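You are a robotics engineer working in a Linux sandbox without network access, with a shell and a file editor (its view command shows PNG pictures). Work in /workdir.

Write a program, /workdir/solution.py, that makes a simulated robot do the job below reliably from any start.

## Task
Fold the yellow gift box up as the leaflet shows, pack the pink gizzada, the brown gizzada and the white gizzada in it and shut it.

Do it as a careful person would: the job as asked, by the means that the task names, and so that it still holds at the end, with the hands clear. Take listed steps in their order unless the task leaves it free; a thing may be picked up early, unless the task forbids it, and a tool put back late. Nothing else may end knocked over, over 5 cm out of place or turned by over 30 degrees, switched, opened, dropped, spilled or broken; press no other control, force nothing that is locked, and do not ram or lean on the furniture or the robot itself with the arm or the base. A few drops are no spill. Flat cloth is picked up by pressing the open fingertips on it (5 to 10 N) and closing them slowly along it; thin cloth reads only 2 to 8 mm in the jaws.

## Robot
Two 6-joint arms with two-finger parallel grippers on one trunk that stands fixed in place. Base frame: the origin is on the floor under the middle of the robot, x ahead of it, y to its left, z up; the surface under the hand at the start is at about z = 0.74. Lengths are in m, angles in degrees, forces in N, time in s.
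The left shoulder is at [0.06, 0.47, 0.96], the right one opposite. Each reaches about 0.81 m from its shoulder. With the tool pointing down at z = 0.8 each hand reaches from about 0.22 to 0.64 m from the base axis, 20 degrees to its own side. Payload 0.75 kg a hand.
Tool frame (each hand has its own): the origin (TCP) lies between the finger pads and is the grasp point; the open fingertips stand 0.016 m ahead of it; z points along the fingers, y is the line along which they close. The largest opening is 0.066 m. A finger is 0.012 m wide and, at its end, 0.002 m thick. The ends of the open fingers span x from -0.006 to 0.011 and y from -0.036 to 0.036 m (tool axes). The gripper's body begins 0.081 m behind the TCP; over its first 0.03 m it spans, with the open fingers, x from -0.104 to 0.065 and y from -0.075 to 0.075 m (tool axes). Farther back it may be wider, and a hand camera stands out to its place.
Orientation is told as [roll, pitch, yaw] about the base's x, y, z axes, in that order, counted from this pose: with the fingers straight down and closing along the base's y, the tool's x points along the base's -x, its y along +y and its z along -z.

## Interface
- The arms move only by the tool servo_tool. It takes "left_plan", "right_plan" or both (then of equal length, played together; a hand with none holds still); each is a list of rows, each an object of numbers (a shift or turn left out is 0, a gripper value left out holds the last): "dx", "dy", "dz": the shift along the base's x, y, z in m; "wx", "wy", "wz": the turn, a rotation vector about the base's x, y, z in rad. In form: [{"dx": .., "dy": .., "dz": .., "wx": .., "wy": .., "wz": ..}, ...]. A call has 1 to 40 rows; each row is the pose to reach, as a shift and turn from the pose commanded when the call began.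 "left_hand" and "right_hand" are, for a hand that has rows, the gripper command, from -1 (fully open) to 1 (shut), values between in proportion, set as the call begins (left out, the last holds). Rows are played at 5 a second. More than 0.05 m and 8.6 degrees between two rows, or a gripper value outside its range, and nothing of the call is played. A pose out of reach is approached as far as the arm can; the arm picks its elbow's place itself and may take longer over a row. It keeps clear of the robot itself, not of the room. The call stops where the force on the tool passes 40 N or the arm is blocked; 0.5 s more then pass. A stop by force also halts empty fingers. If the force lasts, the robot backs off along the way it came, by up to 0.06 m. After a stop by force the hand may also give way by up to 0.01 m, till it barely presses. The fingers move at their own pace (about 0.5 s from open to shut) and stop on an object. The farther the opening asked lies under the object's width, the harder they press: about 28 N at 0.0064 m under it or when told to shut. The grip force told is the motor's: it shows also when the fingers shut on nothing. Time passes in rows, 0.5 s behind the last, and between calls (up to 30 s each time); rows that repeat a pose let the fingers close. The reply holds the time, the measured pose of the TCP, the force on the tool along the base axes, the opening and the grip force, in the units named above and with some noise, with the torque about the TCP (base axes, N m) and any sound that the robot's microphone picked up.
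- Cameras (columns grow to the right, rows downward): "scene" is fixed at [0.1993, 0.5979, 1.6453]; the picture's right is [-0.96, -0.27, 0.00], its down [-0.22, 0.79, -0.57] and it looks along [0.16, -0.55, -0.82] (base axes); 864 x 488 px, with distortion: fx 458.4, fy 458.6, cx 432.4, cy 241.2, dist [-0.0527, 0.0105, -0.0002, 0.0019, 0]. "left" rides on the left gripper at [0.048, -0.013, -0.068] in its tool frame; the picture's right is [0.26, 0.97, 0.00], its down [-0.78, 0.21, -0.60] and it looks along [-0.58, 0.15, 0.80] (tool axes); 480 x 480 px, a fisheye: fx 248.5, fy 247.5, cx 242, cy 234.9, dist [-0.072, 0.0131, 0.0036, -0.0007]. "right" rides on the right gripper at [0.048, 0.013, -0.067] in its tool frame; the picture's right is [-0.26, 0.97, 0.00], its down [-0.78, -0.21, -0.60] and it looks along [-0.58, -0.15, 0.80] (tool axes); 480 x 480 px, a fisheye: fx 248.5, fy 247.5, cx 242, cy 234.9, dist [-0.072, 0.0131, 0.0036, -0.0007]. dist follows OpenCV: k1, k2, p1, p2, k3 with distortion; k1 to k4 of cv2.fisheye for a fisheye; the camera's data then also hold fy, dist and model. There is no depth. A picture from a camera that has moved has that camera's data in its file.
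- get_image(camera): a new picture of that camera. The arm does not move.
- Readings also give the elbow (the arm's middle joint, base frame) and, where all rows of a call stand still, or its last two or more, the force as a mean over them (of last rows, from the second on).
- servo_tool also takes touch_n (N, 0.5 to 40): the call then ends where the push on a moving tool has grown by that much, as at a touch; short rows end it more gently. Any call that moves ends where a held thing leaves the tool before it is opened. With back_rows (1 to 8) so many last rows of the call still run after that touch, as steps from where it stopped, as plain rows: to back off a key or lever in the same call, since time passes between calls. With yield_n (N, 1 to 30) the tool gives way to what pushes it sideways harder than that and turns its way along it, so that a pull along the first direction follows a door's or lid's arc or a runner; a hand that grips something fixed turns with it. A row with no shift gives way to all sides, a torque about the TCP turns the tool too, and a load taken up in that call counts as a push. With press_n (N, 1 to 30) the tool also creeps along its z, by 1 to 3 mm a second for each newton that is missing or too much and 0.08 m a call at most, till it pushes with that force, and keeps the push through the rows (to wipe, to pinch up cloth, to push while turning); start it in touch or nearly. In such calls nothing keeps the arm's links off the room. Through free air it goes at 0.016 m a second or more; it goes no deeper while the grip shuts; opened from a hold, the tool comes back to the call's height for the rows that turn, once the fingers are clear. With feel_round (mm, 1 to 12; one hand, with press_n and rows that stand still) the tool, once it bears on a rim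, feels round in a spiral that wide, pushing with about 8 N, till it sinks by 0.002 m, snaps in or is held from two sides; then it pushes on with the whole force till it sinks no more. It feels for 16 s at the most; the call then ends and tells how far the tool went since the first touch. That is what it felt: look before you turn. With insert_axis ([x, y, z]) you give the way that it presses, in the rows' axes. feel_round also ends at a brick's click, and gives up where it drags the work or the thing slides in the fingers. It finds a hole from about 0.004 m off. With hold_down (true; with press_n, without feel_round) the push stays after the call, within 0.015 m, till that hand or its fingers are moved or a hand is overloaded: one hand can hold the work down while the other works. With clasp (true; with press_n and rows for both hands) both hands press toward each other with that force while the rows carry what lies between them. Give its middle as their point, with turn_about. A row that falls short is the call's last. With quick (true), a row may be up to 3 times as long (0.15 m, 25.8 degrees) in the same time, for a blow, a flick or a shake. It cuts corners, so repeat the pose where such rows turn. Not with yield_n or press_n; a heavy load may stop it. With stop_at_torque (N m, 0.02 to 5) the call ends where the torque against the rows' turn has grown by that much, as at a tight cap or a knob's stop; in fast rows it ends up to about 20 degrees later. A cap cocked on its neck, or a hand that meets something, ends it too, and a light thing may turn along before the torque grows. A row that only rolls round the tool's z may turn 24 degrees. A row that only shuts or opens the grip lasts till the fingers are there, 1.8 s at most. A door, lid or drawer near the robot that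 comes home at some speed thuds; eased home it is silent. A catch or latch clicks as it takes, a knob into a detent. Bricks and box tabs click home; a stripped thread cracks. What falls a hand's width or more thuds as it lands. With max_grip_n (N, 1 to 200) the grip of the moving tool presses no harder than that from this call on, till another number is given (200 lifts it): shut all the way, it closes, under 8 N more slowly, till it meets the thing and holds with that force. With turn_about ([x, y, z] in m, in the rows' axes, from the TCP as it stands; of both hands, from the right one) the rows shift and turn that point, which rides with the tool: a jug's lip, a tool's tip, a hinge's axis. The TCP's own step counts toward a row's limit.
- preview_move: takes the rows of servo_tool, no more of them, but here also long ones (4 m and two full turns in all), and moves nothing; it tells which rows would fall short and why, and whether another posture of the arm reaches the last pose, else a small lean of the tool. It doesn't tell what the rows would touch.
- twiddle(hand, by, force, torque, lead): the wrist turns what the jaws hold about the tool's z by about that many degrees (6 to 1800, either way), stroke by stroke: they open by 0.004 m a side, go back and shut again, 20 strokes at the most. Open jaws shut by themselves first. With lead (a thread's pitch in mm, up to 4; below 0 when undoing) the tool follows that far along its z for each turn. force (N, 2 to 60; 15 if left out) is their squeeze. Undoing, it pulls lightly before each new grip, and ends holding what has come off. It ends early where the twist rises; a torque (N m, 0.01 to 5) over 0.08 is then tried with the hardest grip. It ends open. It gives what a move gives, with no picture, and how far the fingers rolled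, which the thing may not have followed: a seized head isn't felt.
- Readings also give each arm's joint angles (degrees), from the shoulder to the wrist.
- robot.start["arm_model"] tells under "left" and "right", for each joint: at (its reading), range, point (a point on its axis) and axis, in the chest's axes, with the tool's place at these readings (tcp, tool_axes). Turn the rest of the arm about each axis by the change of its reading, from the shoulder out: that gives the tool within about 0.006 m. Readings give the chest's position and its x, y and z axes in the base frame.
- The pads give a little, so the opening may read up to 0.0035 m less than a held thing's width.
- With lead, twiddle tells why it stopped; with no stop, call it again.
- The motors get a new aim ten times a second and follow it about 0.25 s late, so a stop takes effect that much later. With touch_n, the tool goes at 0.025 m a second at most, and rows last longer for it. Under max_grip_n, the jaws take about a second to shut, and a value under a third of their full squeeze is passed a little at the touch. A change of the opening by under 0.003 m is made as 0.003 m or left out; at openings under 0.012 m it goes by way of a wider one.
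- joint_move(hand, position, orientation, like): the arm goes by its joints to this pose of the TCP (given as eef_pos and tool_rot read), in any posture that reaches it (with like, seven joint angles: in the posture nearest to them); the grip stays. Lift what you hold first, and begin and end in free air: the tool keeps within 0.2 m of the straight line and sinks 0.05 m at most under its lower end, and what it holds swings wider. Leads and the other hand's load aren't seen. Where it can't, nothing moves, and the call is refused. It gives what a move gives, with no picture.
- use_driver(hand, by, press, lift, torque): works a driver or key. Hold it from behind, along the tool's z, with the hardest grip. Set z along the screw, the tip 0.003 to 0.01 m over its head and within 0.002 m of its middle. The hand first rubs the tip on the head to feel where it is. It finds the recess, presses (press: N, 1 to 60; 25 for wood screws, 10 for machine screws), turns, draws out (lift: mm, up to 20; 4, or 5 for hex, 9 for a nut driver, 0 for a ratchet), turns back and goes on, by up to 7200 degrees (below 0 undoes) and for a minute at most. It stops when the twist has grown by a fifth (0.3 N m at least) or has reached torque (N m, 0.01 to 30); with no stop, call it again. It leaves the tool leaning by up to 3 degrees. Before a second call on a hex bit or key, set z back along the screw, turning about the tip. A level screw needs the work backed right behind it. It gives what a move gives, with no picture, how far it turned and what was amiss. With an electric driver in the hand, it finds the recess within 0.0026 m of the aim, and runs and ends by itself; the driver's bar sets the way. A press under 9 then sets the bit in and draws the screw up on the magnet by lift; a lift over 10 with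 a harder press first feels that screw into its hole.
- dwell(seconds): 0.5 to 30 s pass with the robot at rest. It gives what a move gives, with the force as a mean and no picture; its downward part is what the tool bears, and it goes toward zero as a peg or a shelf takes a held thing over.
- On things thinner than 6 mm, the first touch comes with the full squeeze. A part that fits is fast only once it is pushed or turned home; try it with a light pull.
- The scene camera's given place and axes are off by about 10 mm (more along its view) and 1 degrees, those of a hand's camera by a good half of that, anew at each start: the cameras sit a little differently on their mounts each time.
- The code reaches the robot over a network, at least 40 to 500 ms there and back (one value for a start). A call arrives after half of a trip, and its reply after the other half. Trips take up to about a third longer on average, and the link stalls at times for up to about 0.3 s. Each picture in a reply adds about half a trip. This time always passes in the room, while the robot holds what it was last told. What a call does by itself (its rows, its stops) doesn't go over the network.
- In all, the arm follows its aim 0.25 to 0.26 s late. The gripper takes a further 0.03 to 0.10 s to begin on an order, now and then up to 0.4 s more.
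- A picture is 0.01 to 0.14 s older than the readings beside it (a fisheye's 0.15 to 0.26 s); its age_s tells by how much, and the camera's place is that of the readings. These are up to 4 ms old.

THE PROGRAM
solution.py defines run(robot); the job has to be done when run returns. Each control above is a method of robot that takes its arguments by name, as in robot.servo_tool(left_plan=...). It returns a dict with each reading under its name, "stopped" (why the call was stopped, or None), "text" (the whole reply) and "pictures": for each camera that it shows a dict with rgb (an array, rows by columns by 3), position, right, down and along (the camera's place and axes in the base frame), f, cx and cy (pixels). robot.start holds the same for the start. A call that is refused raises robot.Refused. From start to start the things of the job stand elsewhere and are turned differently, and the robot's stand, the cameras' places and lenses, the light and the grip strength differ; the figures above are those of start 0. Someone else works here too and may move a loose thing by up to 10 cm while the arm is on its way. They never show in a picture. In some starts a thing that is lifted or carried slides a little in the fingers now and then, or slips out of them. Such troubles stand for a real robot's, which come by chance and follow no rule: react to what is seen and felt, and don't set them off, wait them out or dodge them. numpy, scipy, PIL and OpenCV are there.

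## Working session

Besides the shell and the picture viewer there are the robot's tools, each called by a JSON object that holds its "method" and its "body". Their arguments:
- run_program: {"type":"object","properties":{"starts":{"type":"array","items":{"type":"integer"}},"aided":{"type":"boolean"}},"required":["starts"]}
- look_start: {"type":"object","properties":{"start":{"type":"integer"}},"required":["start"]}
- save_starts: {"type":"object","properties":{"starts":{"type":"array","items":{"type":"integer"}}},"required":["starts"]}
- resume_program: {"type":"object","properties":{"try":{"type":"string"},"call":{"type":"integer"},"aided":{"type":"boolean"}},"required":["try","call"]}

Start 0 reads:
t: 0.0
left_eef_pos: [0.3474, 0.2326, 1.07]
left_tool_rot: [0.7, 1.0, -0.2]
left_force: [0.3, 0.3, 0.3]
left_ft_torque: [-0.04, 0.02, -0.02]
left_width: 0.066
left_finger_force: 0.0
left_joint angles: [39.5, 3.4, 0.0, 84.0, 0.1, 93.9, 39.3]
left_elbow: [0.1201, 0.421, 1.256]
right_eef_pos: [0.3502, -0.0368, 0.9969]
right_tool_rot: [-1.2, 0.8, 0.4]
right_force: [-0.2, -0.1, -0.3]
right_ft_torque: [0.06, 0.01, -0.02]
right_width: 0.066
right_finger_force: 0.0
right_joint angles: [56.2, 37.0, 0.0, 46.7, 0.0, 97.7, 55.7]
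right_elbow: [0.187, -0.28, 1.1642]
chest position: [0.0, -0.0, 0.9599]
chest axes: [[1.0, 0.0, 0.0], [0.0, 1.0, 0.0], [0.0, 0.0, 1.0]]
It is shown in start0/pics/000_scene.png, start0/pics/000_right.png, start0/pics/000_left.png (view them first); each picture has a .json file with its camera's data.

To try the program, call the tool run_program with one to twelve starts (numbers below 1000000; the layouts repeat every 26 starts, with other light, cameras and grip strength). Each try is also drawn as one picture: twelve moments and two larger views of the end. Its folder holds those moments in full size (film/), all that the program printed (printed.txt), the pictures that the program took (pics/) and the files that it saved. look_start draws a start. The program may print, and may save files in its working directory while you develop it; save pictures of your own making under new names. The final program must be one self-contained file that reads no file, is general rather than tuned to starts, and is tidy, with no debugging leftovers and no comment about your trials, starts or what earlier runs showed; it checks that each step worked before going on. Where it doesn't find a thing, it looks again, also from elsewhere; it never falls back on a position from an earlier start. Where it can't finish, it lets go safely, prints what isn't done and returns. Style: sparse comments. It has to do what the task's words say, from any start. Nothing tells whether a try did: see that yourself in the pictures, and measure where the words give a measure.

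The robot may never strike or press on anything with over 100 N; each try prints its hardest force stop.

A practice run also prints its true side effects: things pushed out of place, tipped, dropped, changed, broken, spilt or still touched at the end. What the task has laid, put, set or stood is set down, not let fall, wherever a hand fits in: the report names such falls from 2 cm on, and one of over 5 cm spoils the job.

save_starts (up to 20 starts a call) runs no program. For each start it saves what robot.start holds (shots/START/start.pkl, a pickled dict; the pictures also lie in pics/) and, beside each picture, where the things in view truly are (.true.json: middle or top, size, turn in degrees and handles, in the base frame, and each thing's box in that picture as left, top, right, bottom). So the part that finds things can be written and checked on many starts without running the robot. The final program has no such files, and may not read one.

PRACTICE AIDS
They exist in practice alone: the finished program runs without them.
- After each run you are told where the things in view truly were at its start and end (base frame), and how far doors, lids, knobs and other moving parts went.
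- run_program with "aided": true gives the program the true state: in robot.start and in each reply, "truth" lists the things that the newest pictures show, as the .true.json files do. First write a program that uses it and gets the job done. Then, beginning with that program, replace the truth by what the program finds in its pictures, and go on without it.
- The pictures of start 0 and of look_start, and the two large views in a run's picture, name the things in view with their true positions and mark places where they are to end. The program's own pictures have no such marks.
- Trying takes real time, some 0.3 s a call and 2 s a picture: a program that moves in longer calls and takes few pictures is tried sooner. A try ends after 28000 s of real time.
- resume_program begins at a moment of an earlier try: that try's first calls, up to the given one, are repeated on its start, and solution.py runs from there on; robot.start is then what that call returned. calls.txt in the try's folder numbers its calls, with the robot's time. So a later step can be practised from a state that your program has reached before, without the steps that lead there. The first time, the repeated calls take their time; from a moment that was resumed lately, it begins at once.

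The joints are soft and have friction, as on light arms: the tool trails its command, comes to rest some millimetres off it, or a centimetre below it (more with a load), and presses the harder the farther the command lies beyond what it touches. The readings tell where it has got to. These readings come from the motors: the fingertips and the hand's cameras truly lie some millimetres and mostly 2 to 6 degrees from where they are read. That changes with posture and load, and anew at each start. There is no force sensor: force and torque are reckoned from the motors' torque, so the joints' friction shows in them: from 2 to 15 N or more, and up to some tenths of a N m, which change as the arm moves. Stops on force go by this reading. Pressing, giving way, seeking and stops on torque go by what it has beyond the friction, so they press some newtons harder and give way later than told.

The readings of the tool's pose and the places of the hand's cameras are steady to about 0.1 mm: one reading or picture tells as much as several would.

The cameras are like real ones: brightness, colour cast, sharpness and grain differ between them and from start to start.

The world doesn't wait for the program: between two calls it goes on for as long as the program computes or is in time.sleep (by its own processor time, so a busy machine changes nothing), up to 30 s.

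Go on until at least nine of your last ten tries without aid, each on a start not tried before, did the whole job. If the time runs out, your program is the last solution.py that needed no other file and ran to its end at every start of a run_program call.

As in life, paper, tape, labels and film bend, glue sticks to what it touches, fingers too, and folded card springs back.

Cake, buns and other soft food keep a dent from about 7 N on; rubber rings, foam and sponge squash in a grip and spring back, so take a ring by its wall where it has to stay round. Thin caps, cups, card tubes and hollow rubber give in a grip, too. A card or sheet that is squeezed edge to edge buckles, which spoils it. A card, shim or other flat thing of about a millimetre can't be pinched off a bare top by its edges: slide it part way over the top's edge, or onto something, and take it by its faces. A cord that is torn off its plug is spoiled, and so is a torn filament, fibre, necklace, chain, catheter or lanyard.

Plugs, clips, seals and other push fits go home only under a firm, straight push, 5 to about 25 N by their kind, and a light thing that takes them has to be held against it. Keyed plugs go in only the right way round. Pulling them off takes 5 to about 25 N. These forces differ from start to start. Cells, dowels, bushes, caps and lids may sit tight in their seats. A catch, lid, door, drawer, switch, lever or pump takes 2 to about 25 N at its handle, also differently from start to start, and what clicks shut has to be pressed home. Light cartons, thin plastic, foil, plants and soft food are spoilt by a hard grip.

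```bash
cd /workdir; ls -laR . | head -50; cat start0/pics/*.json; nproc; free -g; python3 -V; pip list 2>/dev/null
```

```text
.:
total 16
drwxr-xr-x  4 agent agent 4096 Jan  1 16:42 .
drwxr-xr-x 22 root  root  4096 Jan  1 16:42 ..
drwxr-xr-x  2 agent agent 4096 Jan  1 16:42 pics
drwxr-xr-x  3 agent agent 4096 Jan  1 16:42 start0

./pics:
total 8
drwxr-xr-x 2 agent agent 4096 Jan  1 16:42 .
drwxr-xr-x 4 agent agent 4096 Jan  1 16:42 ..

./start0:
total 12
drwxr-xr-x 3 agent agent 4096 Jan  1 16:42 .
drwxr-xr-x 4 agent agent 4096 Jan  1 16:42 ..
drwxr-xr-x 2 agent agent 4096 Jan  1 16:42 pics

./start0/pics:
total 1188
drwxr-xr-x 2 agent agent   4096 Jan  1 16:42 .
drwxr-xr-x 3 agent agent   4096 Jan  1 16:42 ..
-rw-r--r-- 1 agent agent    271 Jan  1  1970 000_left.json
-rw-r--r-- 1 agent agent 323887 Jan  1  1970 000_left.png
-rw-r--r-- 1 agent agent    276 Jan  1  1970 000_right.json
-rw-r--r-- 1 agent agent 354081 Jan  1  1970 000_right.png
-rw-r--r-- 1 agent agent    278 Jan  1  1970 000_scene.json
-rw-r--r-- 1 agent agent 508090 Jan  1  1970 000_scene.png
{"position": [0.3005, 0.2191, 1.1383], "right": [-0.2522, 0.9675, 0.0161], "down": [0.7863, 0.1952, 0.5861], "along": [0.564, 0.1605, -0.81], "f": 248.5, "cx": 242.0, "cy": 234.9, "fy": 247.5, "dist": [-0.072, 0.0131, 0.0036, -0.0007], "model": "fisheye", "age_s": 0.223}{"position": [0.3035, -0.0238, 1.0631], "right": [0.2483, 0.9684, -0.0229], "down": [0.785, -0.1873, 0.5904], "along": [0.5675, -0.1646, -0.8067], "f": 248.5, "cx": 242.0, "cy": 234.9, "fy": 247.5, "dist": [-0.072, 0.0131, 0.0036, -0.0007], "model": "fisheye", "age_s": 0.202}{"position": [0.1993, 0.5979, 1.6453], "right": [-0.9627, -0.2707, 0.0], "down": [-0.2218, 0.7886, -0.5735], "along": [0.1553, -0.5521, -0.8192], "f": 458.4, "cx": 432.4, "cy":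 241.2, "fy": 458.6, "dist": [-0.0527, 0.0105, -0.0002, 0.0019, 0], "model": "radial", "age_s": 0.094}2
               total        used        free      shared  buff/cache   available
Mem:               3           0           3           0           0           3
Swap:              0           0           0
Python 3.13.15
```

View /workdir/start0/pics/000_scene.png

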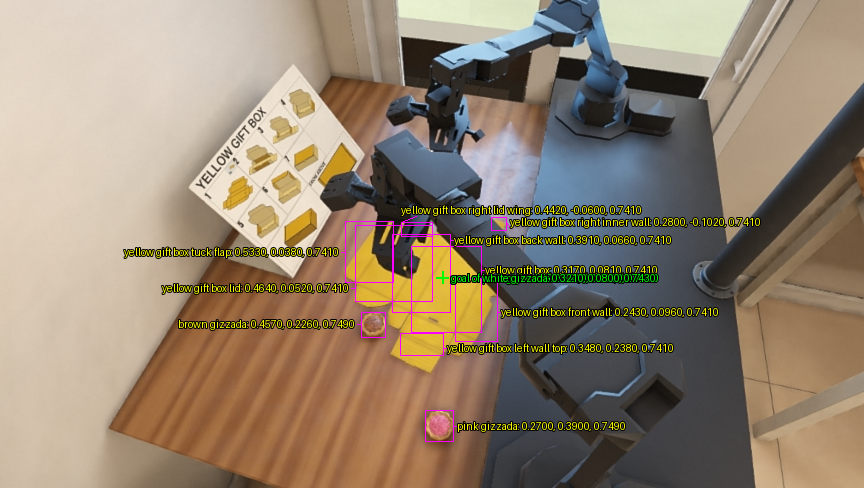

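View /workdir/start0/pics/000_right.png

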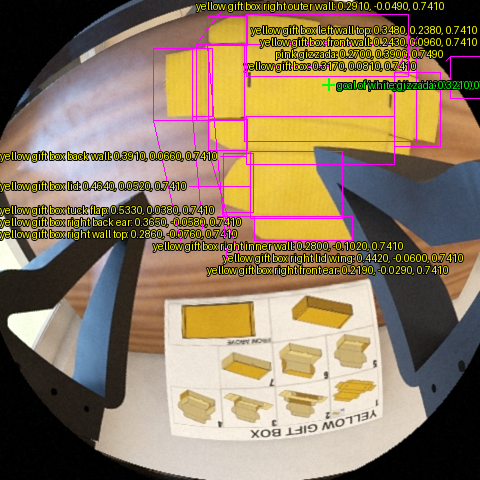

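View /workdir/start0/pics/000_left.png

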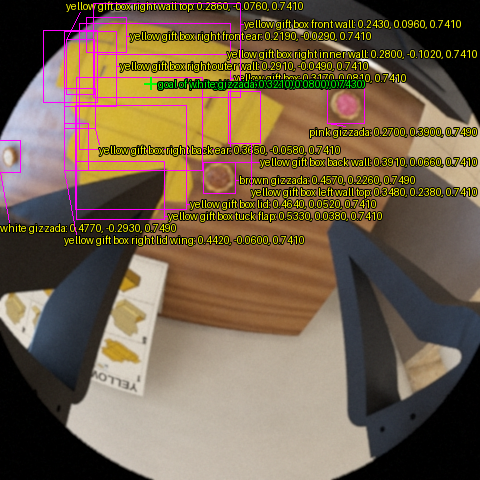

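{"method": "save_starts", "body": {"starts": [0,1,2,3,4,5,6,7,8,9,10,11,12]}}

```text
shots/0: start.pkl, pics/000_scene.true.json, pics/000_right.true.json, pics/000_left.true.json
shots/1: start.pkl, pics/000_scene.true.json, pics/000_right.true.json, pics/000_left.true.json
shots/2: start.pkl, pics/000_scene.true.json, pics/000_right.true.json, pics/000_left.true.json
shots/3: start.pkl, pics/000_scene.true.json, pics/000_right.true.json, pics/000_left.true.json
shots/4: start.pkl, pics/000_scene.true.json, pics/000_right.true.json, pics/000_left.true.json
shots/5: start.pkl, pics/000_scene.true.json, pics/000_right.true.json, pics/000_left.true.json
shots/6: start.pkl, pics/000_scene.true.json, pics/000_right.true.json, pics/000_left.true.json
shots/7: start.pkl, pics/000_scene.true.json, pics/000_right.true.json, pics/000_left.true.json
shots/8: start.pkl, pics/000_scene.true.json, pics/000_right.true.json, pics/000_left.true.json
shots/9: start.pkl, pics/000_scene.true.json, pics/000_right.true.json, pics/000_left.true.json
shots/10: start.pkl, pics/000_scene.true.json, pics/000_right.true.json, pics/000_left.true.json
shots/11: start.pkl, pics/000_scene.true.json, pics/000_right.true.json, pics/000_left.true.json
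shots/12: start.pkl, pics/000_scene.true.json, pics/000_right.true.json, pics/000_left.true.json
```

```bash
cd /workdir; ls -R shots | head -40; python3 -c "import numpy, scipy, cv2, PIL; print(numpy.__version__, scipy.__version__, cv2.__version__, PIL.__version__)"; python3 -c "import matplotlib" ; python3 -c "import mujoco"
```

```text
shots:
0
1
10
11
12
2
3
4
5
6
7
8
9

shots/0:
pics
start.pkl

shots/0/pics:
000_left.json
000_left.png
000_left.true.json
000_right.json
000_right.png
000_right.true.json
000_scene.json
000_scene.png
000_scene.true.json

shots/1:
pics
start.pkl

shots/1/pics:
000_left.json
000_left.png
000_left.true.json
000_right.json
000_right.png
2.3.5 1.16.1 4.12.0 12.3.0Traceback (most recent call last):
  File "<string>", line 1, in <module>
    import matplotlib
ModuleNotFoundError: No module named 'matplotlib'
```

```bash
cd /workdir; cat shots/0/pics/000_scene.true.json; echo; cat shots/0/pics/000_right.true.json; echo; python3 -c "
import pickle
d=pickle.load(open('shots/0/start.pkl','rb'))
for k,v in d.items():
    if k!='pictures': print(k,repr(v))
for k,v in d['pictures'].items():
    print(k,{a:b for a,b in v.items() if a!='rgb'})
"
```

```text
{"time_s": 0.0, "things": [{"name": "yellow gift box", "centre": [0.317, 0.081, 0.741], "size": [0.216, 0.103, 0.003], "yaw": -101.0, "tilt": 0, "foot_top_z": [0.74, 0.743], "box": [411, 246, 481, 332]}, {"name": "pink gizzada", "centre": [0.27, 0.39, 0.749], "size": [0.052, 0.052, 0.018], "yaw": -40.0, "tilt": 0, "foot_top_z": [0.74, 0.758], "box": [425, 410, 453, 441]}, {"name": "yellow gift box inside", "top": [0.321, 0.08, 0.743], "size": [0.172, 0.076], "yaw": -101.0}, {"name": "brown gizzada", "centre": [0.457, 0.226, 0.749], "size": [0.052, 0.052, 0.018], "yaw": -136.0, "tilt": 0, "foot_top_z":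 [0.74, 0.758], "box": [361, 312, 385, 337]}, {"name": "white gizzada", "centre": [0.477, -0.293, 0.749], "size": [0.052, 0.052, 0.018], "yaw": -59.0, "tilt": 0, "foot_top_z": [0.74, 0.758]}, {"name": "yellow gift box right back ear", "centre": [0.365, -0.058, 0.741], "handles": [[0.358, -0.074, 0.741]], "moves": "turns", "axis": [-0.98, 0.2, 0.0], "pivot": [0.371, -0.037, 0.741], "now": 0.0, "shut_open": [90.0, 0.0]}, {"name": "yellow gift box right outer wall", "centre": [0.291, -0.049, 0.741], "moves": "turns", "axis": [-0.98, 0.2, 0.0], "pivot": [0.296, -0.025, 0.741], "now": -0.0, "shut_open": [90.0, 0.0]}, {"name": "yellow gift box right wall top", "centre": [0.286, -0.076, 0.741], "moves": "turns", "axis": [-0.98, 0.2, 0.0], "pivot": [0.286, -0.072, 0.741], "now": 0.0, "shut_open": [90.0, 0.0]}, {"name": "yellow gift box right inner wall", "centre": [0.28, -0.102, 0.741], "handles": [[0.277, -0.117, 0.741]], "moves": "turns", "axis": [-0.98, 0.2, 0.0], "pivot": [0.285, -0.079, 0.741], "now": 0.0, "shut_open": [90.0, 0.0], "box": [491, 217, 506, 230]}, {"name": "yellow gift box right lid wing", "centre": [0.442, -0.06, 0.741], "handles": [[0.451, -0.076, 0.741]], "moves": "turns", "axis": [-0.98, 0.2, 0.0], "pivot": [0.443, -0.043, 0.741], "now": 0.0, "shut_open": [90.0, 0.0], "box": [401, 222, 432, 236]}, {"name": "yellow gift box back wall", "centre": [0.391, 0.066, 0.741], "moves": "turns", "axis": [-0.2, -0.98, 0.0], "pivot": [0.368, 0.071, 0.741], "now": -0.0, "shut_open": [90.0, 0.0], "box": [392, 234, 450, 312]}, {"name": "yellow gift box right front ear", "centre": [0.219, -0.029, 0.741], "handles": [[0.22, -0.047, 0.741]], "moves": "turns", "axis": [-0.98, 0.2, 0.0], "pivot": [0.222, -0.007, 0.741], "now": -0.0, "shut_open": [90.0, 0.0]}, {"name": "yellow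 gift box lid", "centre": [0.464, 0.052, 0.741], "moves": "turns", "axis": [-0.2, -0.98, 0.0], "pivot": [0.415, 0.061, 0.741], "now": -0.0, "shut_open": [90.0, 0.0], "box": [355, 225, 432, 301]}, {"name": "yellow gift box front wall", "centre": [0.243, 0.096, 0.741], "moves": "turns", "axis": [0.2, 0.98, 0.0], "pivot": [0.267, 0.091, 0.741], "now": 0.0, "shut_open": [90.0, 0.0], "box": [455, 278, 497, 341]}, {"name": "yellow gift box tuck flap", "centre": [0.533, 0.038, 0.741], "handles": [[0.545, 0.035, 0.741]], "moves": "turns", "axis": [-0.2, -0.98, 0.0], "pivot": [0.512, 0.042, 0.741], "now": 0.0, "shut_open": [90.0, 0.0], "box": [345, 221, 393, 282]}, {"name": "yellow gift box left wall top", "centre": [0.348, 0.238, 0.741], "moves": "turns", "axis": [0.98, -0.2, 0.0], "pivot": [0.348, 0.234, 0.741], "now": 0.0, "shut_open": [90.0, 0.0], "box": [400, 333, 443, 355]}]}
{"time_s": 0.0, "things": [{"name": "yellow gift box", "centre": [0.317, 0.081, 0.741], "size": [0.216, 0.103, 0.003], "yaw": -101.0, "tilt": 0, "foot_top_z": [0.74, 0.743], "box": [244, 44, 416, 141]}, {"name": "pink gizzada", "centre": [0.27, 0.39, 0.749], "size": [0.052, 0.052, 0.018], "yaw": -40.0, "tilt": 0, "foot_top_z": [0.74, 0.758], "box": [450, 56, 480, 98]}, {"name": "yellow gift box inside", "top": [0.321, 0.08, 0.743], "size": [0.172, 0.076], "yaw": -101.0}, {"name": "brown gizzada", "centre": [0.457, 0.226, 0.749], "size": [0.052, 0.052, 0.018], "yaw": -136.0, "tilt": 0, "foot_top_z": [0.74, 0.758]}, {"name": "white gizzada", "centre": [0.477, -0.293, 0.749], "size": [0.052, 0.052, 0.018], "yaw": -59.0, "tilt": 0, "foot_top_z": [0.74, 0.758]}, {"name": "yellow gift box right back ear", "centre": [0.365, -0.058, 0.741], "handles": [[0.358, -0.074, 0.741]], "moves": "turns", "axis": [-0.98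, 0.2, 0.0], "pivot": [0.371, -0.037, 0.741], "now": 0.0, "shut_open": [90.0, 0.0], "box": [208, 119, 247, 150]}, {"name": "yellow gift box right outer wall", "centre": [0.291, -0.049, 0.741], "moves": "turns", "axis": [-0.98, 0.2, 0.0], "pivot": [0.296, -0.025, 0.741], "now": -0.0, "shut_open": [90.0, 0.0], "box": [196, 44, 244, 120]}, {"name": "yellow gift box right wall top", "centre": [0.286, -0.076, 0.741], "moves": "turns", "axis": [-0.98, 0.2, 0.0], "pivot": [0.286, -0.072, 0.741], "now": 0.0, "shut_open": [90.0, 0.0], "box": [192, 48, 212, 116]}, {"name": "yellow gift box right inner wall", "centre": [0.28, -0.102, 0.741], "handles": [[0.277, -0.117, 0.741]], "moves": "turns", "axis": [-0.98, 0.2, 0.0], "pivot": [0.285, -0.079, 0.741], "now": 0.0, "shut_open": [90.0, 0.0], "box": [153, 48, 208, 120]}, {"name": "yellow gift box right lid wing", "centre": [0.442, -0.06, 0.741], "handles": [[0.451, -0.076, 0.741]], "moves": "turns", "axis": [-0.98, 0.2, 0.0], "pivot": [0.443, -0.043, 0.741], "now": 0.0, "shut_open": [90.0, 0.0], "box": [223, 153, 253, 212]}, {"name": "yellow gift box back wall", "centre": [0.391, 0.066, 0.741], "moves": "turns", "axis": [-0.2, -0.98, 0.0], "pivot": [0.368, 0.071, 0.741], "now": -0.0, "shut_open": [90.0, 0.0], "box": [246, 116, 394, 164]}, {"name": "yellow gift box right front ear", "centre": [0.219, -0.029, 0.741], "handles": [[0.22, -0.047, 0.741]], "moves": "turns", "axis": [-0.98, 0.2, 0.0], "pivot": [0.222, -0.007, 0.741], "now": -0.0, "shut_open": [90.0, 0.0], "box": [207, 16, 247, 45]}, {"name": "yellow gift box lid", "centre": [0.464, 0.052, 0.741], "moves": "turns", "axis": [-0.2, -0.98, 0.0], "pivot": [0.415, 0.061, 0.741], "now": -0.0, "shut_open": [90.0, 0.0], "box": [250, 151, 342, 218]}, {"name": "yellow gift box front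 wall", "centre": [0.243, 0.096, 0.741], "moves": "turns", "axis": [0.2, 0.98, 0.0], "pivot": [0.267, 0.091, 0.741], "now": 0.0, "shut_open": [90.0, 0.0], "box": [246, 14, 408, 76]}, {"name": "yellow gift box tuck flap", "centre": [0.533, 0.038, 0.741], "handles": [[0.545, 0.035, 0.741]], "moves": "turns", "axis": [-0.2, -0.98, 0.0], "pivot": [0.512, 0.042, 0.741], "now": 0.0, "shut_open": [90.0, 0.0], "box": [254, 216, 352, 240]}, {"name": "yellow gift box left wall top", "centre": [0.348, 0.238, 0.741], "moves": "turns", "axis": [0.98, -0.2, 0.0], "pivot": [0.348, 0.234, 0.741], "now": 0.0, "shut_open": [90.0, 0.0], "box": [394, 72, 440, 146]}]}
stopped None
text 't: 0.0\nleft_eef_pos: [0.3474, 0.2326, 1.07]\nleft_tool_rot: [0.7, 1.0, -0.2]\nleft_force: [0.3, 0.3, 0.3]\nleft_ft_torque: [-0.04, 0.02, -0.02]\nleft_width: 0.066\nleft_finger_force: 0.0\nleft_joint angles: [39.5, 3.4, 0.0, 84.0, 0.1, 93.9, 39.3]\nleft_elbow: [0.1201, 0.421, 1.256]\nright_eef_pos: [0.3502, -0.0368, 0.9969]\nright_tool_rot: [-1.2, 0.8, 0.4]\nright_force: [-0.2, -0.1, -0.3]\nright_ft_torque: [0.06, 0.01, -0.02]\nright_width: 0.066\nright_finger_force: 0.0\nright_joint angles: [56.2, 37.0, 0.0, 46.7, 0.0, 97.7, 55.7]\nright_elbow: [0.187, -0.28, 1.1642]\nchest position: [0.0, -0.0, 0.9599]\nchest axes: [[1.0, 0.0, 0.0], [0.0, 1.0, 0.0], [0.0, 0.0, 1.0]]'
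t 0.0
left_eef_pos [0.3474, 0.2326, 1.07]
left_tool_rot [0.7, 1.0, -0.2]
left_force [0.3, 0.3, 0.3]
left_ft_torque [-0.04, 0.02, -0.02]
left_width 0.066
left_finger_force 0.0
left_joint angles [39.5, 3.4, 0.0, 84.0, 0.1, 93.9, 39.3]
left_elbow [0.1201, 0.421, 1.256]
right_eef_pos [0.3502, -0.0368, 0.9969]
right_tool_rot [-1.2, 0.8, 0.4]
right_force [-0.2, -0.1, -0.3]
right_ft_torque [0.06, 0.01, -0.02]
right_width 0.066
right_finger_force 0.0
right_joint angles [56.2, 37.0, 0.0, 46.7, 0.0, 97.7, 55.7]
right_elbow [0.187, -0.28, 1.1642]
chest position [0.0, -0.0, 0.9599]
chest axes [[1.0, 0.0, 0.0], [0.0, 1.0, 0.0], [0.0, 0.0, 1.0]]
arm_model {'left': {'at': [39.53, 3.42, 0.0, 83.96, 0.11, 93.87, 39.28], 'range': [[-175.0, 175.0], [-104.0, 70.0], [0.0, 0.0], [2.0, 178.0], [-175.0, 175.0], [-105.0, 126.0], [-175.0, 175.0]], 'point': [[0.06, 0.47, -0.048], [0.06, 0.47, 0.0], [0.06, 0.47, 0.0], [0.1197, 0.4208, 0.2959], [0.2738, 0.2936, 0.305], [0.3508, 0.23, 0.3096], [0.3489, 0.2313, 0.2049]], 'axis': [[0.0, 0.0, -1.0], [0.6365, 0.7713, 0.0], [0.0, 0.0, 0.0], [0.6365, 0.7713, 0.0], [-0.7705, 0.6359, -0.0456], [0.6366, 0.7712, -0.0019], [0.0181, -0.0124, 0.9998]], 'slides': [False, False, False, False, False, False, False], 'tcp': [0.3473, 0.2325, 0.1099], 'tool_axes': [[-0.9998, 0.0036, 0.0174], [0.0038, 0.9999, 0.0124], [-0.0173, 0.0124, -0.9998]]}, 'right': {'at': [56.17, 37.03, 0.0, 46.7, 0.05, 97.71, 55.69], 'range': [[-175.0, 175.0], [-104.0, 70.0], [0.0, 0.0], [2.0, 178.0], [-175.0, 175.0], [-105.0, 126.0], [-175.0, 175.0]], 'point': [[0.06, -0.47, -0.0481], [0.06, -0.47, 0.0], [0.06, -0.47, 0.0], [0.1871, -0.2804, 0.2036], [0.2978, -0.1153, 0.2255], [0.3531, -0.0327, 0.2364], [0.3516, -0.0349, 0.1317]], 'axis': [[0.0, 0.0, 1.0], [-0.8307, 0.5568, 0.0], [0.0, 0.0, 0.0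], [-0.8307, 0.5568, 0.0], [0.5535, 0.8257, 0.1092], [-0.8307, 0.5567, 0.0009], [-0.0147, -0.0204, -0.9997]], 'slides': [False, False, False, False, False, False, False], 'tcp': [0.3502, -0.0368, 0.0367], 'tool_axes': [[-0.9999, -0.0075, 0.0141], [-0.0078, 0.9998, -0.0203], [-0.0139, -0.0204, -0.9997]]}}
scene {'position': array([0.1993, 0.5979, 1.6453]), 'right': array([-0.9627, -0.2707,  0.    ]), 'down': array([-0.2218,  0.7886, -0.5735]), 'along': array([ 0.1553, -0.5521, -0.8192]), 'f': 458.4, 'cx': 432.4, 'cy': 241.2, 'fy': 458.6, 'dist': array([-0.0527,  0.0105, -0.0002,  0.0019,  0.    ]), 'model': 'radial', 'age_s': 0.094}
right {'position': array([ 0.3035, -0.0238,  1.0631]), 'right': array([ 0.2483,  0.9684, -0.0229]), 'down': array([ 0.785 , -0.1873,  0.5904]), 'along': array([ 0.5675, -0.1646, -0.8067]), 'f': 248.5, 'cx': 242.0, 'cy': 234.9, 'fy': 247.5, 'dist': array([-0.072 ,  0.0131,  0.0036, -0.0007]), 'model': 'fisheye', 'age_s': 0.202}
left {'position': array([0.3005, 0.2191, 1.1383]), 'right': array([-0.2522,  0.9675,  0.0161]), 'down': array([0.7863, 0.1952, 0.5861]), 'along': array([ 0.564 ,  0.1605, -0.81  ]), 'f': 248.5, 'cx': 242.0, 'cy': 234.9, 'fy': 247.5, 'dist': array([-0.072 ,  0.0131,  0.0036, -0.0007]), 'model': 'fisheye', 'age_s': 0.223}
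```

```bash
cd /workdir; python3 -c "
import cv2,numpy as np
ims=[cv2.imread(f'shots/{i}/pics/000_scene.png') for i in range(12)]
ims=[cv2.resize(i,(648,366)) for i in ims]
cv2.imwrite('m.png',np.vstack([np.hstack(ims[i*3:i*3+3]) for i in range(4)]))
"
```

```text
(no output)
```

View /workdir/m.png

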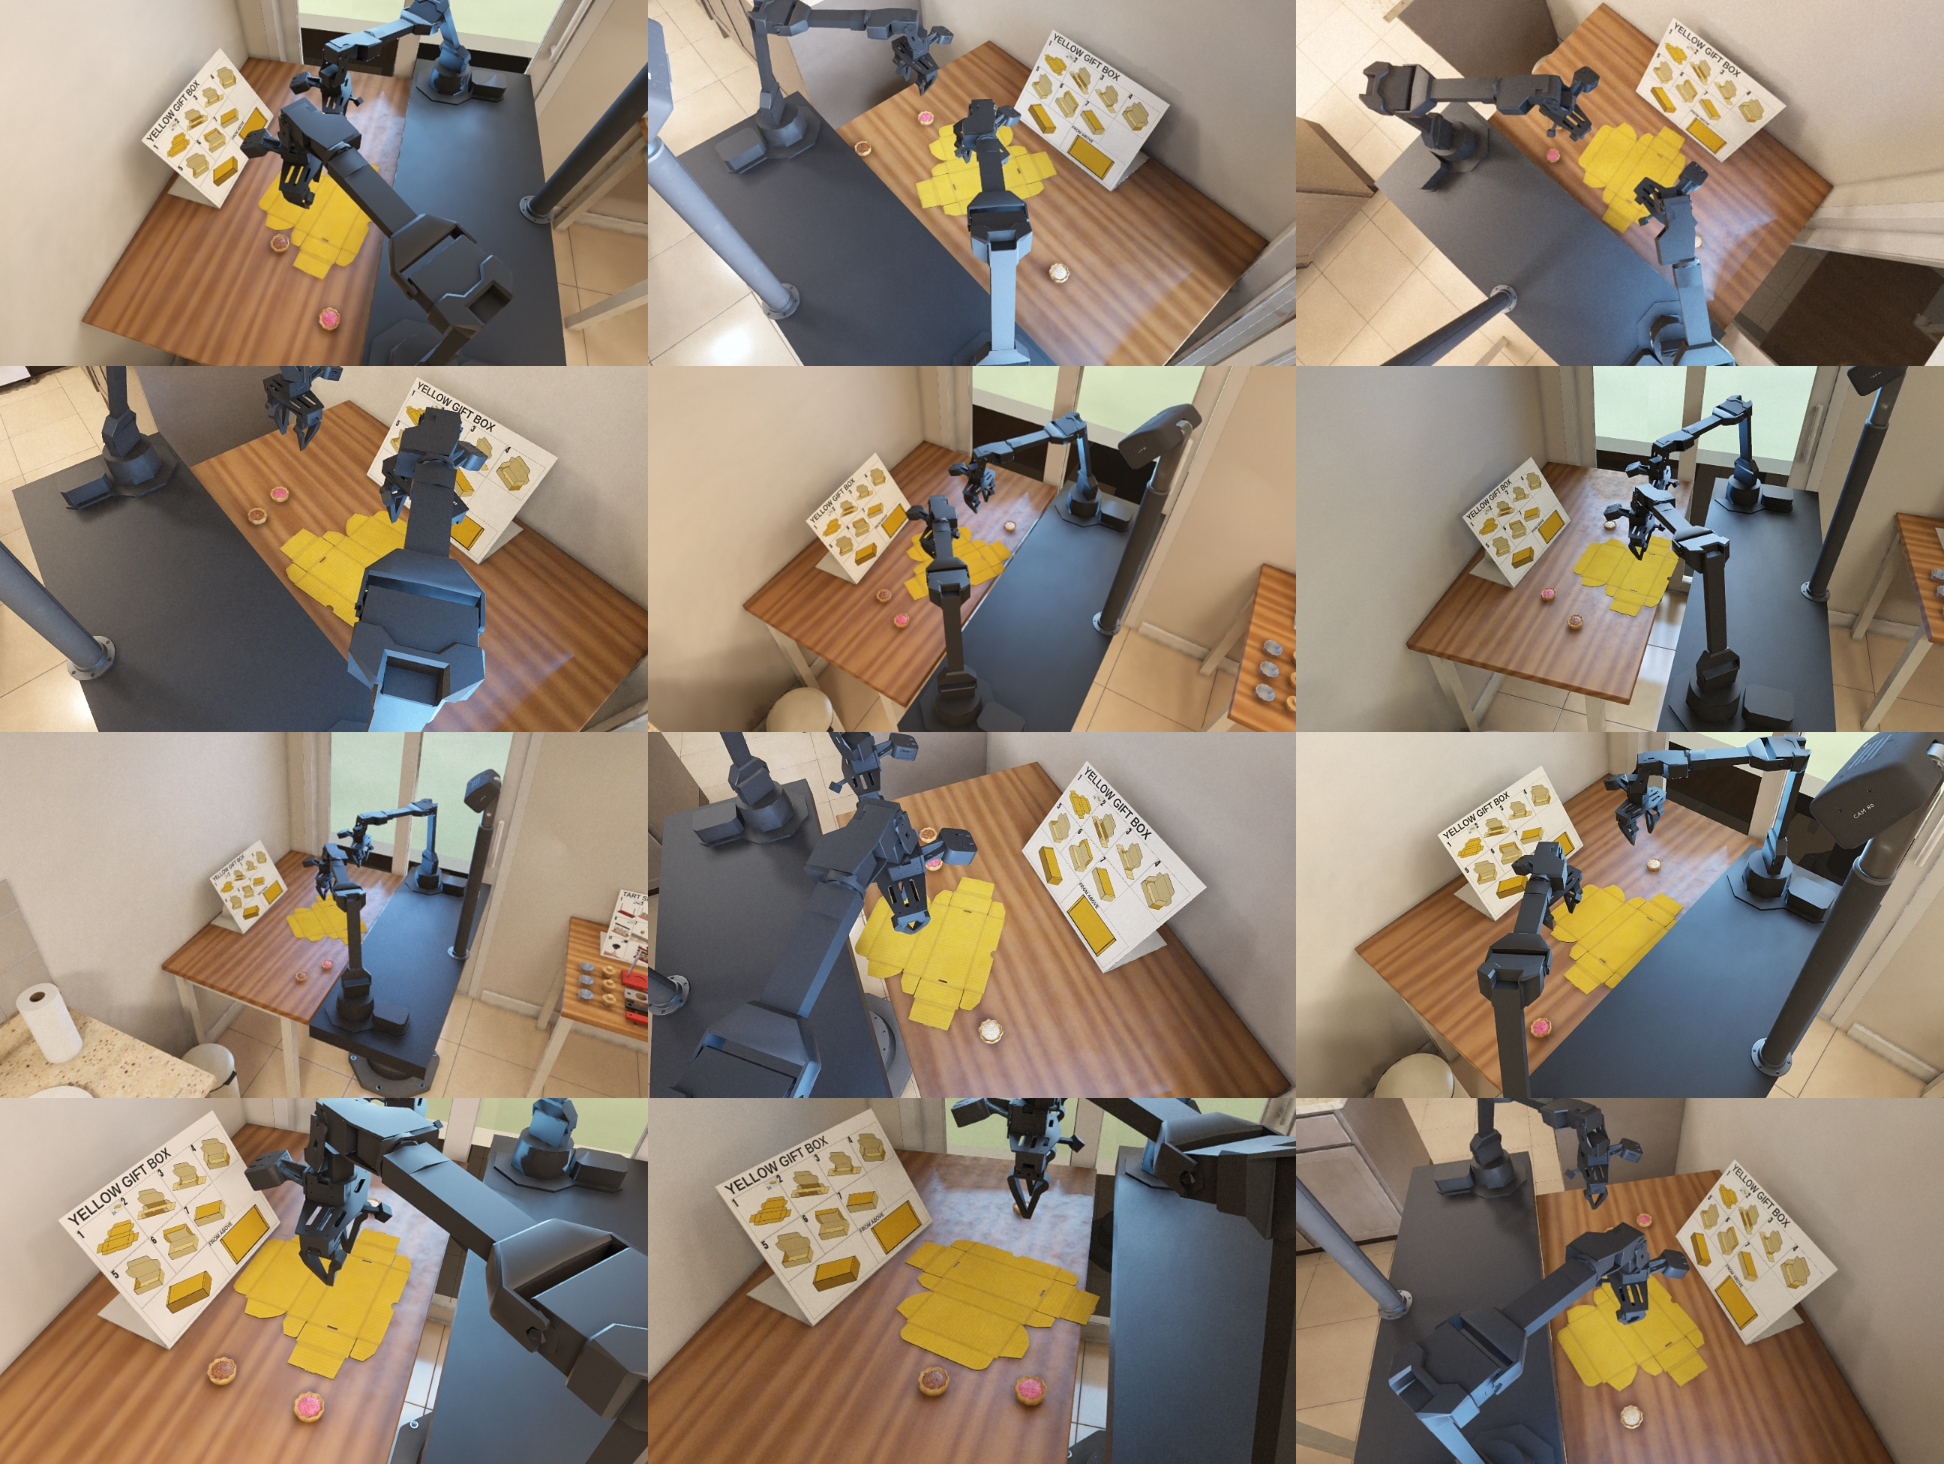

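```bash
cd /workdir; cat > tab.py <<'E'
import json,glob,pickle,sys
import numpy as np
for i in sorted(int(p.split('/')[1]) for p in glob.glob('shots/*')):
    T={}
    for c in ('scene','left','right'):
        for t in json.load(open(f'shots/{i}/pics/000_{c}.true.json'))['things']: T[t['name']]=t
    d=pickle.load(open(f'shots/{i}/start.pkl','rb'))
    b=T.get('yellow gift box')
    print(i,b['centre'],b['size'],b['yaw'],[ (n[:2],T[n+' gizzada']['centre'][:2]) for n in ('pink','brown','white') if n+' gizzada' in T], d['arm_model']['left']['point'][1], d['chest position'], np.round(d['pictures']['scene']['position'],2), d['pictures']['scene']['f'], d['pictures']['scene']['rgb'].shape, d['pictures']['left']['f'],d['left_width'])
    print('    ',[n for n in T if 'yellow' not in n and 'gizz' not in n], T['pink gizzada']['size'], T['yellow gift box inside']['size'], d['left_eef_pos'], d['right_eef_pos'])
E
python3 tab.py
python3 -c "
import cv2,numpy as np
a=cv2.imread('shots/9/pics/000_scene.png')[0:330,60:400]
b=cv2.imread('shots/0/pics/000_right.png')[270:450,150:400][::-1,::-1]
a=cv2.resize(a,None,fx=3,fy=3,interpolation=cv2.INTER_CUBIC)
b=cv2.resize(b,None,fx=4,fy=4,interpolation=cv2.INTER_CUBIC)
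o=np.zeros((990,2020,3),np.uint8);o[:,:1020]=a;o[:720,1020:]=b
cv2.imwrite('m.png',o)
"
```

```text
0 [0.317, 0.081, 0.741] [0.216, 0.103, 0.003] -101.0 [('pi', [0.27, 0.39]), ('br', [0.457, 0.226]), ('wh', [0.477, -0.293])] [0.06, 0.47, 0.0] [0.0, -0.0, 0.9599] [0.2  0.6  1.65] 458.4 (488, 864, 3) 248.5 0.066
     [] [0.052, 0.052, 0.018] [0.172, 0.076] [0.3474, 0.2326, 1.07] [0.3502, -0.0368, 0.9969]
1 [0.445, -0.013, 0.741] [0.216, 0.103, 0.003] -24.0 [('pi', [0.456, 0.298]), ('br', [0.228, 0.328]), ('wh', [0.378, -0.366])] [0.06, 0.47, 0.0] [0.0, 0.0001, 0.9601] [-0.12 -0.59  1.88] 628.0 (488, 864, 3) 248.5 0.066
     [] [0.052, 0.052, 0.018] [0.172, 0.076] [0.3688, 0.1955, 1.0259] [0.3391, -0.096, 0.9775]
2 [0.399, -0.086, 0.741] [0.216, 0.103, 0.003] 7.0 [('pi', [0.241, 0.223]), ('br', [0.341, 0.295]), ('wh', [0.343, -0.37])] [0.06, 0.47, 0.0] [-0.0, -0.0001, 0.96] [ 0.22 -0.11  1.77] 371.0 (488, 864, 3) 248.5 0.0661
     [] [0.052, 0.052, 0.018] [0.172, 0.076] [0.3215, 0.1475, 1.0543] [0.3103, -0.1693, 1.0558]
3 [0.347, -0.118, 0.741] [0.216, 0.103, 0.003] -77.0 [('pi', [0.363, 0.236]), ('br', [0.268, 0.201]), ('wh', [0.316, -0.367])] [0.06, 0.47, 0.0] [-0.0, 0.0001, 0.96] [-0.04 -0.51  1.54] 539.3 (488, 864, 3) 248.5 0.0659
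     [] [0.052, 0.052, 0.018] [0.172, 0.076] [0.3378, 0.1033, 1.0385] [0.3469, -0.2338, 1.0422]
4 [0.358, -0.022, 0.741] [0.216, 0.103, 0.003] -119.0 [('pi', [0.406, 0.279]), ('br', [0.523, 0.225]), ('wh', [0.294, -0.312])] [0.06, 0.47, 0.0] [0.0, 0.0001, 0.9599] [-0.25  0.93  2.11] 628.0 (488, 864, 3) 248.5 0.066
     [] [0.052, 0.052, 0.018] [0.172, 0.076] [0.3292, 0.1294, 1.0084] [0.3308, -0.1224, 1.0067]
5 [0.358, -0.045, 0.741] [0.216, 0.103, 0.003] -96.0 [('pi', [0.639, 0.155]), ('br', [0.51, 0.246]), ('wh', [0.548, -0.268])] [0.06, 0.47, 0.0] [-0.0001, 0.0001, 0.96] [0.11 1.16 1.89] 628.0 (488, 864, 3) 248.5 0.066
     [] [0.052, 0.052, 0.018] [0.172, 0.076] [0.3328, 0.1167, 0.984] [0.3277, -0.1312, 0.9898]
6 [0.395, -0.13, 0.741] [0.216, 0.103, 0.003] -45.0 [('pi', [0.292, 0.211]), ('br', [0.357, 0.322]), ('wh', [0.425, -0.347])] [0.06, 0.47, 0.0] [-0.0002, 0.0, 0.96] [-0.35  1.56  2.11] 628.0 (488, 864, 3) 248.5 0.066
     [] [0.052, 0.052, 0.018] [0.172, 0.076] [0.3323, 0.1224, 1.0501] [0.3074, -0.1751, 1.0554]
7 [0.416, -0.067, 0.741] [0.216, 0.103, 0.003] 52.0 [('pi', [0.449, 0.201]), ('br', [0.469, 0.308]), ('wh', [0.408, -0.299])] [0.06, 0.47, 0.0] [0.0001, -0.0002, 0.9599] [ 0.28 -0.5   1.59] 515.3 (488, 864, 3) 248.5 0.066
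     [] [0.052, 0.052, 0.018] [0.172, 0.076] [0.3239, 0.1423, 1.0499] [0.3167, -0.1566, 1.0732]
8 [0.291, -0.113, 0.741] [0.216, 0.103, 0.003] -93.0 [('pi', [0.278, 0.245]), ('br', [0.441, 0.219]), ('wh', [0.411, -0.407])] [0.06, 0.47, 0.0] [-0.0001, -0.0001, 0.9602] [-0.23  0.53  1.83] 628.0 (488, 864, 3) 248.5 0.066
     [] [0.052, 0.052, 0.018] [0.172, 0.076] [0.3443, 0.0773, 0.9799] [0.3436, -0.2374, 1.0292]
9 [0.39, 0.009, 0.741] [0.216, 0.103, 0.003] -93.0 [('pi', [0.375, 0.29]), ('br', [0.549, 0.278]), ('wh', [0.43, -0.284])] [0.06, 0.47, 0.0] [0.0001, -0.0001, 0.9602] [0.22 0.64 1.47] 612.1 (488, 864, 3) 248.5 0.066
     [] [0.052, 0.052, 0.018] [0.172, 0.076] [0.3539, 0.2223, 1.0413] [0.3342, -0.1122, 1.0027]
10 [0.408, -0.062, 0.741] [0.216, 0.103, 0.003] -15.0 [('pi', [0.297, 0.216]), ('br', [0.457, 0.236]), ('wh', [0.403, -0.35])] [0.06, 0.47, 0.0] [0.0001, 0.0, 0.96] [0.26 0.71 1.4 ] 628.0 (488, 864, 3) 248.5 0.066
     [] [0.052, 0.052, 0.018] [0.172, 0.076] [0.3355, 0.1117, 1.0437] [0.3324, -0.1177, 1.052]
11 [0.443, -0.12, 0.741] [0.216, 0.103, 0.003] 111.0 [('pi', [0.531, 0.242]), ('br', [0.409, 0.201]), ('wh', [0.338, -0.379])] [0.06, 0.47, 0.0] [0.0001, -0.0001, 0.96] [ 0.27 -0.61  1.62] 472.7 (488, 864, 3) 248.5 0.0659
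     [] [0.052, 0.052, 0.018] [0.172, 0.076] [0.3432, 0.0829, 1.0264] [0.3552, -0.2191, 0.9859]
12 [0.445, 0.056, 0.741] [0.216, 0.103, 0.003] 93.0 [('pi', [0.34, 0.317]), ('br', [0.634, 0.149]), ('wh', [0.48, -0.264])] [0.06, 0.47, 0.0] [-0.0001, -0.0, 0.96] [0.19 0.94 1.74] 628.0 (488, 864, 3) 248.5 0.0659
     [] [0.052, 0.052, 0.018] [0.172, 0.076] [0.32, 0.1515, 1.0172] [0.2835, -0.0496, 1.0483]
```

View /workdir/m.png

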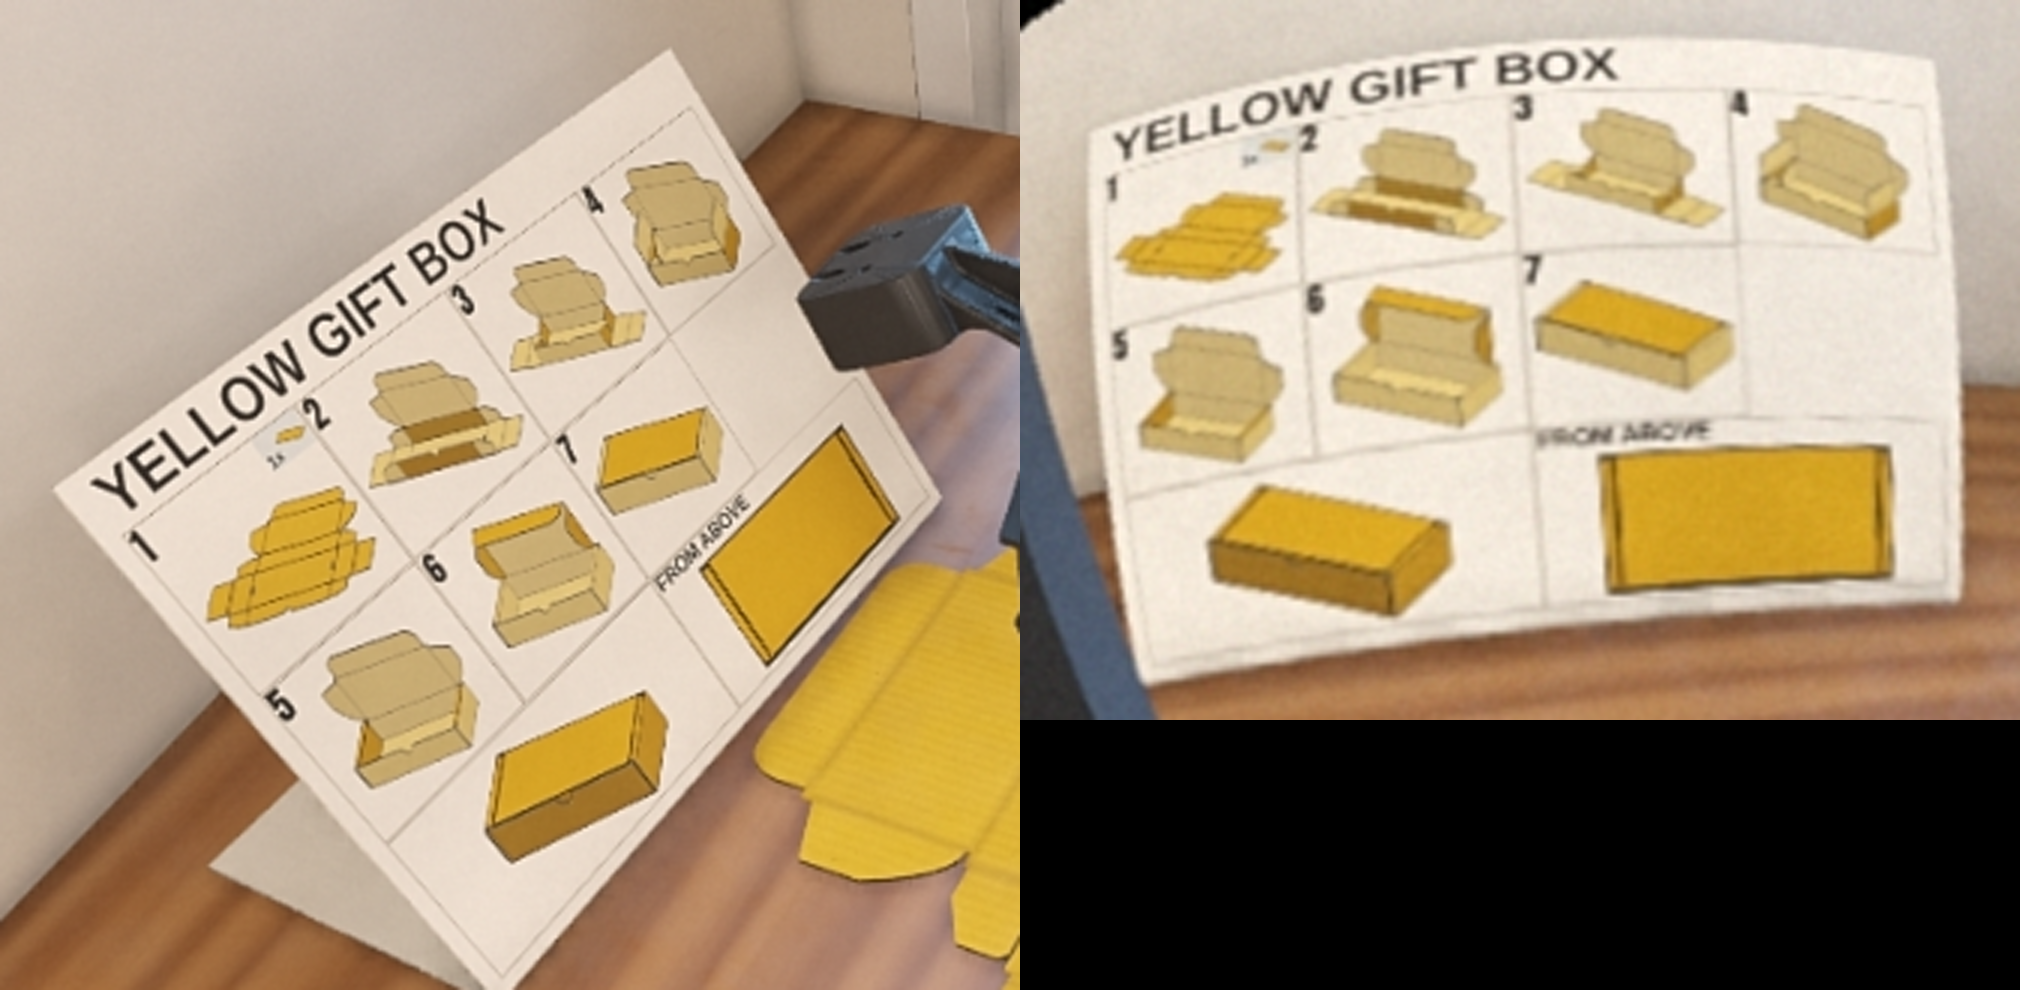

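{"method": "save_starts", "body": {"starts": [13,14,15,16,17,18,19,20,21,22,23,24,25]}}

```text
shots/13: start.pkl, pics/000_scene.true.json, pics/000_right.true.json, pics/000_left.true.json
shots/14: start.pkl, pics/000_scene.true.json, pics/000_right.true.json, pics/000_left.true.json
shots/15: start.pkl, pics/000_scene.true.json, pics/000_right.true.json, pics/000_left.true.json
shots/16: start.pkl, pics/000_scene.true.json, pics/000_right.true.json, pics/000_left.true.json
shots/17: start.pkl, pics/000_scene.true.json, pics/000_right.true.json, pics/000_left.true.json
shots/18: start.pkl, pics/000_scene.true.json, pics/000_right.true.json, pics/000_left.true.json
shots/19: start.pkl, pics/000_scene.true.json, pics/000_right.true.json, pics/000_left.true.json
shots/20: start.pkl, pics/000_scene.true.json, pics/000_right.true.json, pics/000_left.true.json
shots/21: start.pkl, pics/000_scene.true.json, pics/000_right.true.json, pics/000_left.true.json
shots/22: start.pkl, pics/000_scene.true.json, pics/000_right.true.json, pics/000_left.true.json
shots/23: start.pkl, pics/000_scene.true.json, pics/000_right.true.json, pics/000_left.true.json
shots/24: start.pkl, pics/000_scene.true.json, pics/000_right.true.json, pics/000_left.true.json
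shots/25: start.pkl, pics/000_scene.true.json, pics/000_right.true.json, pics/000_left.true.json
```

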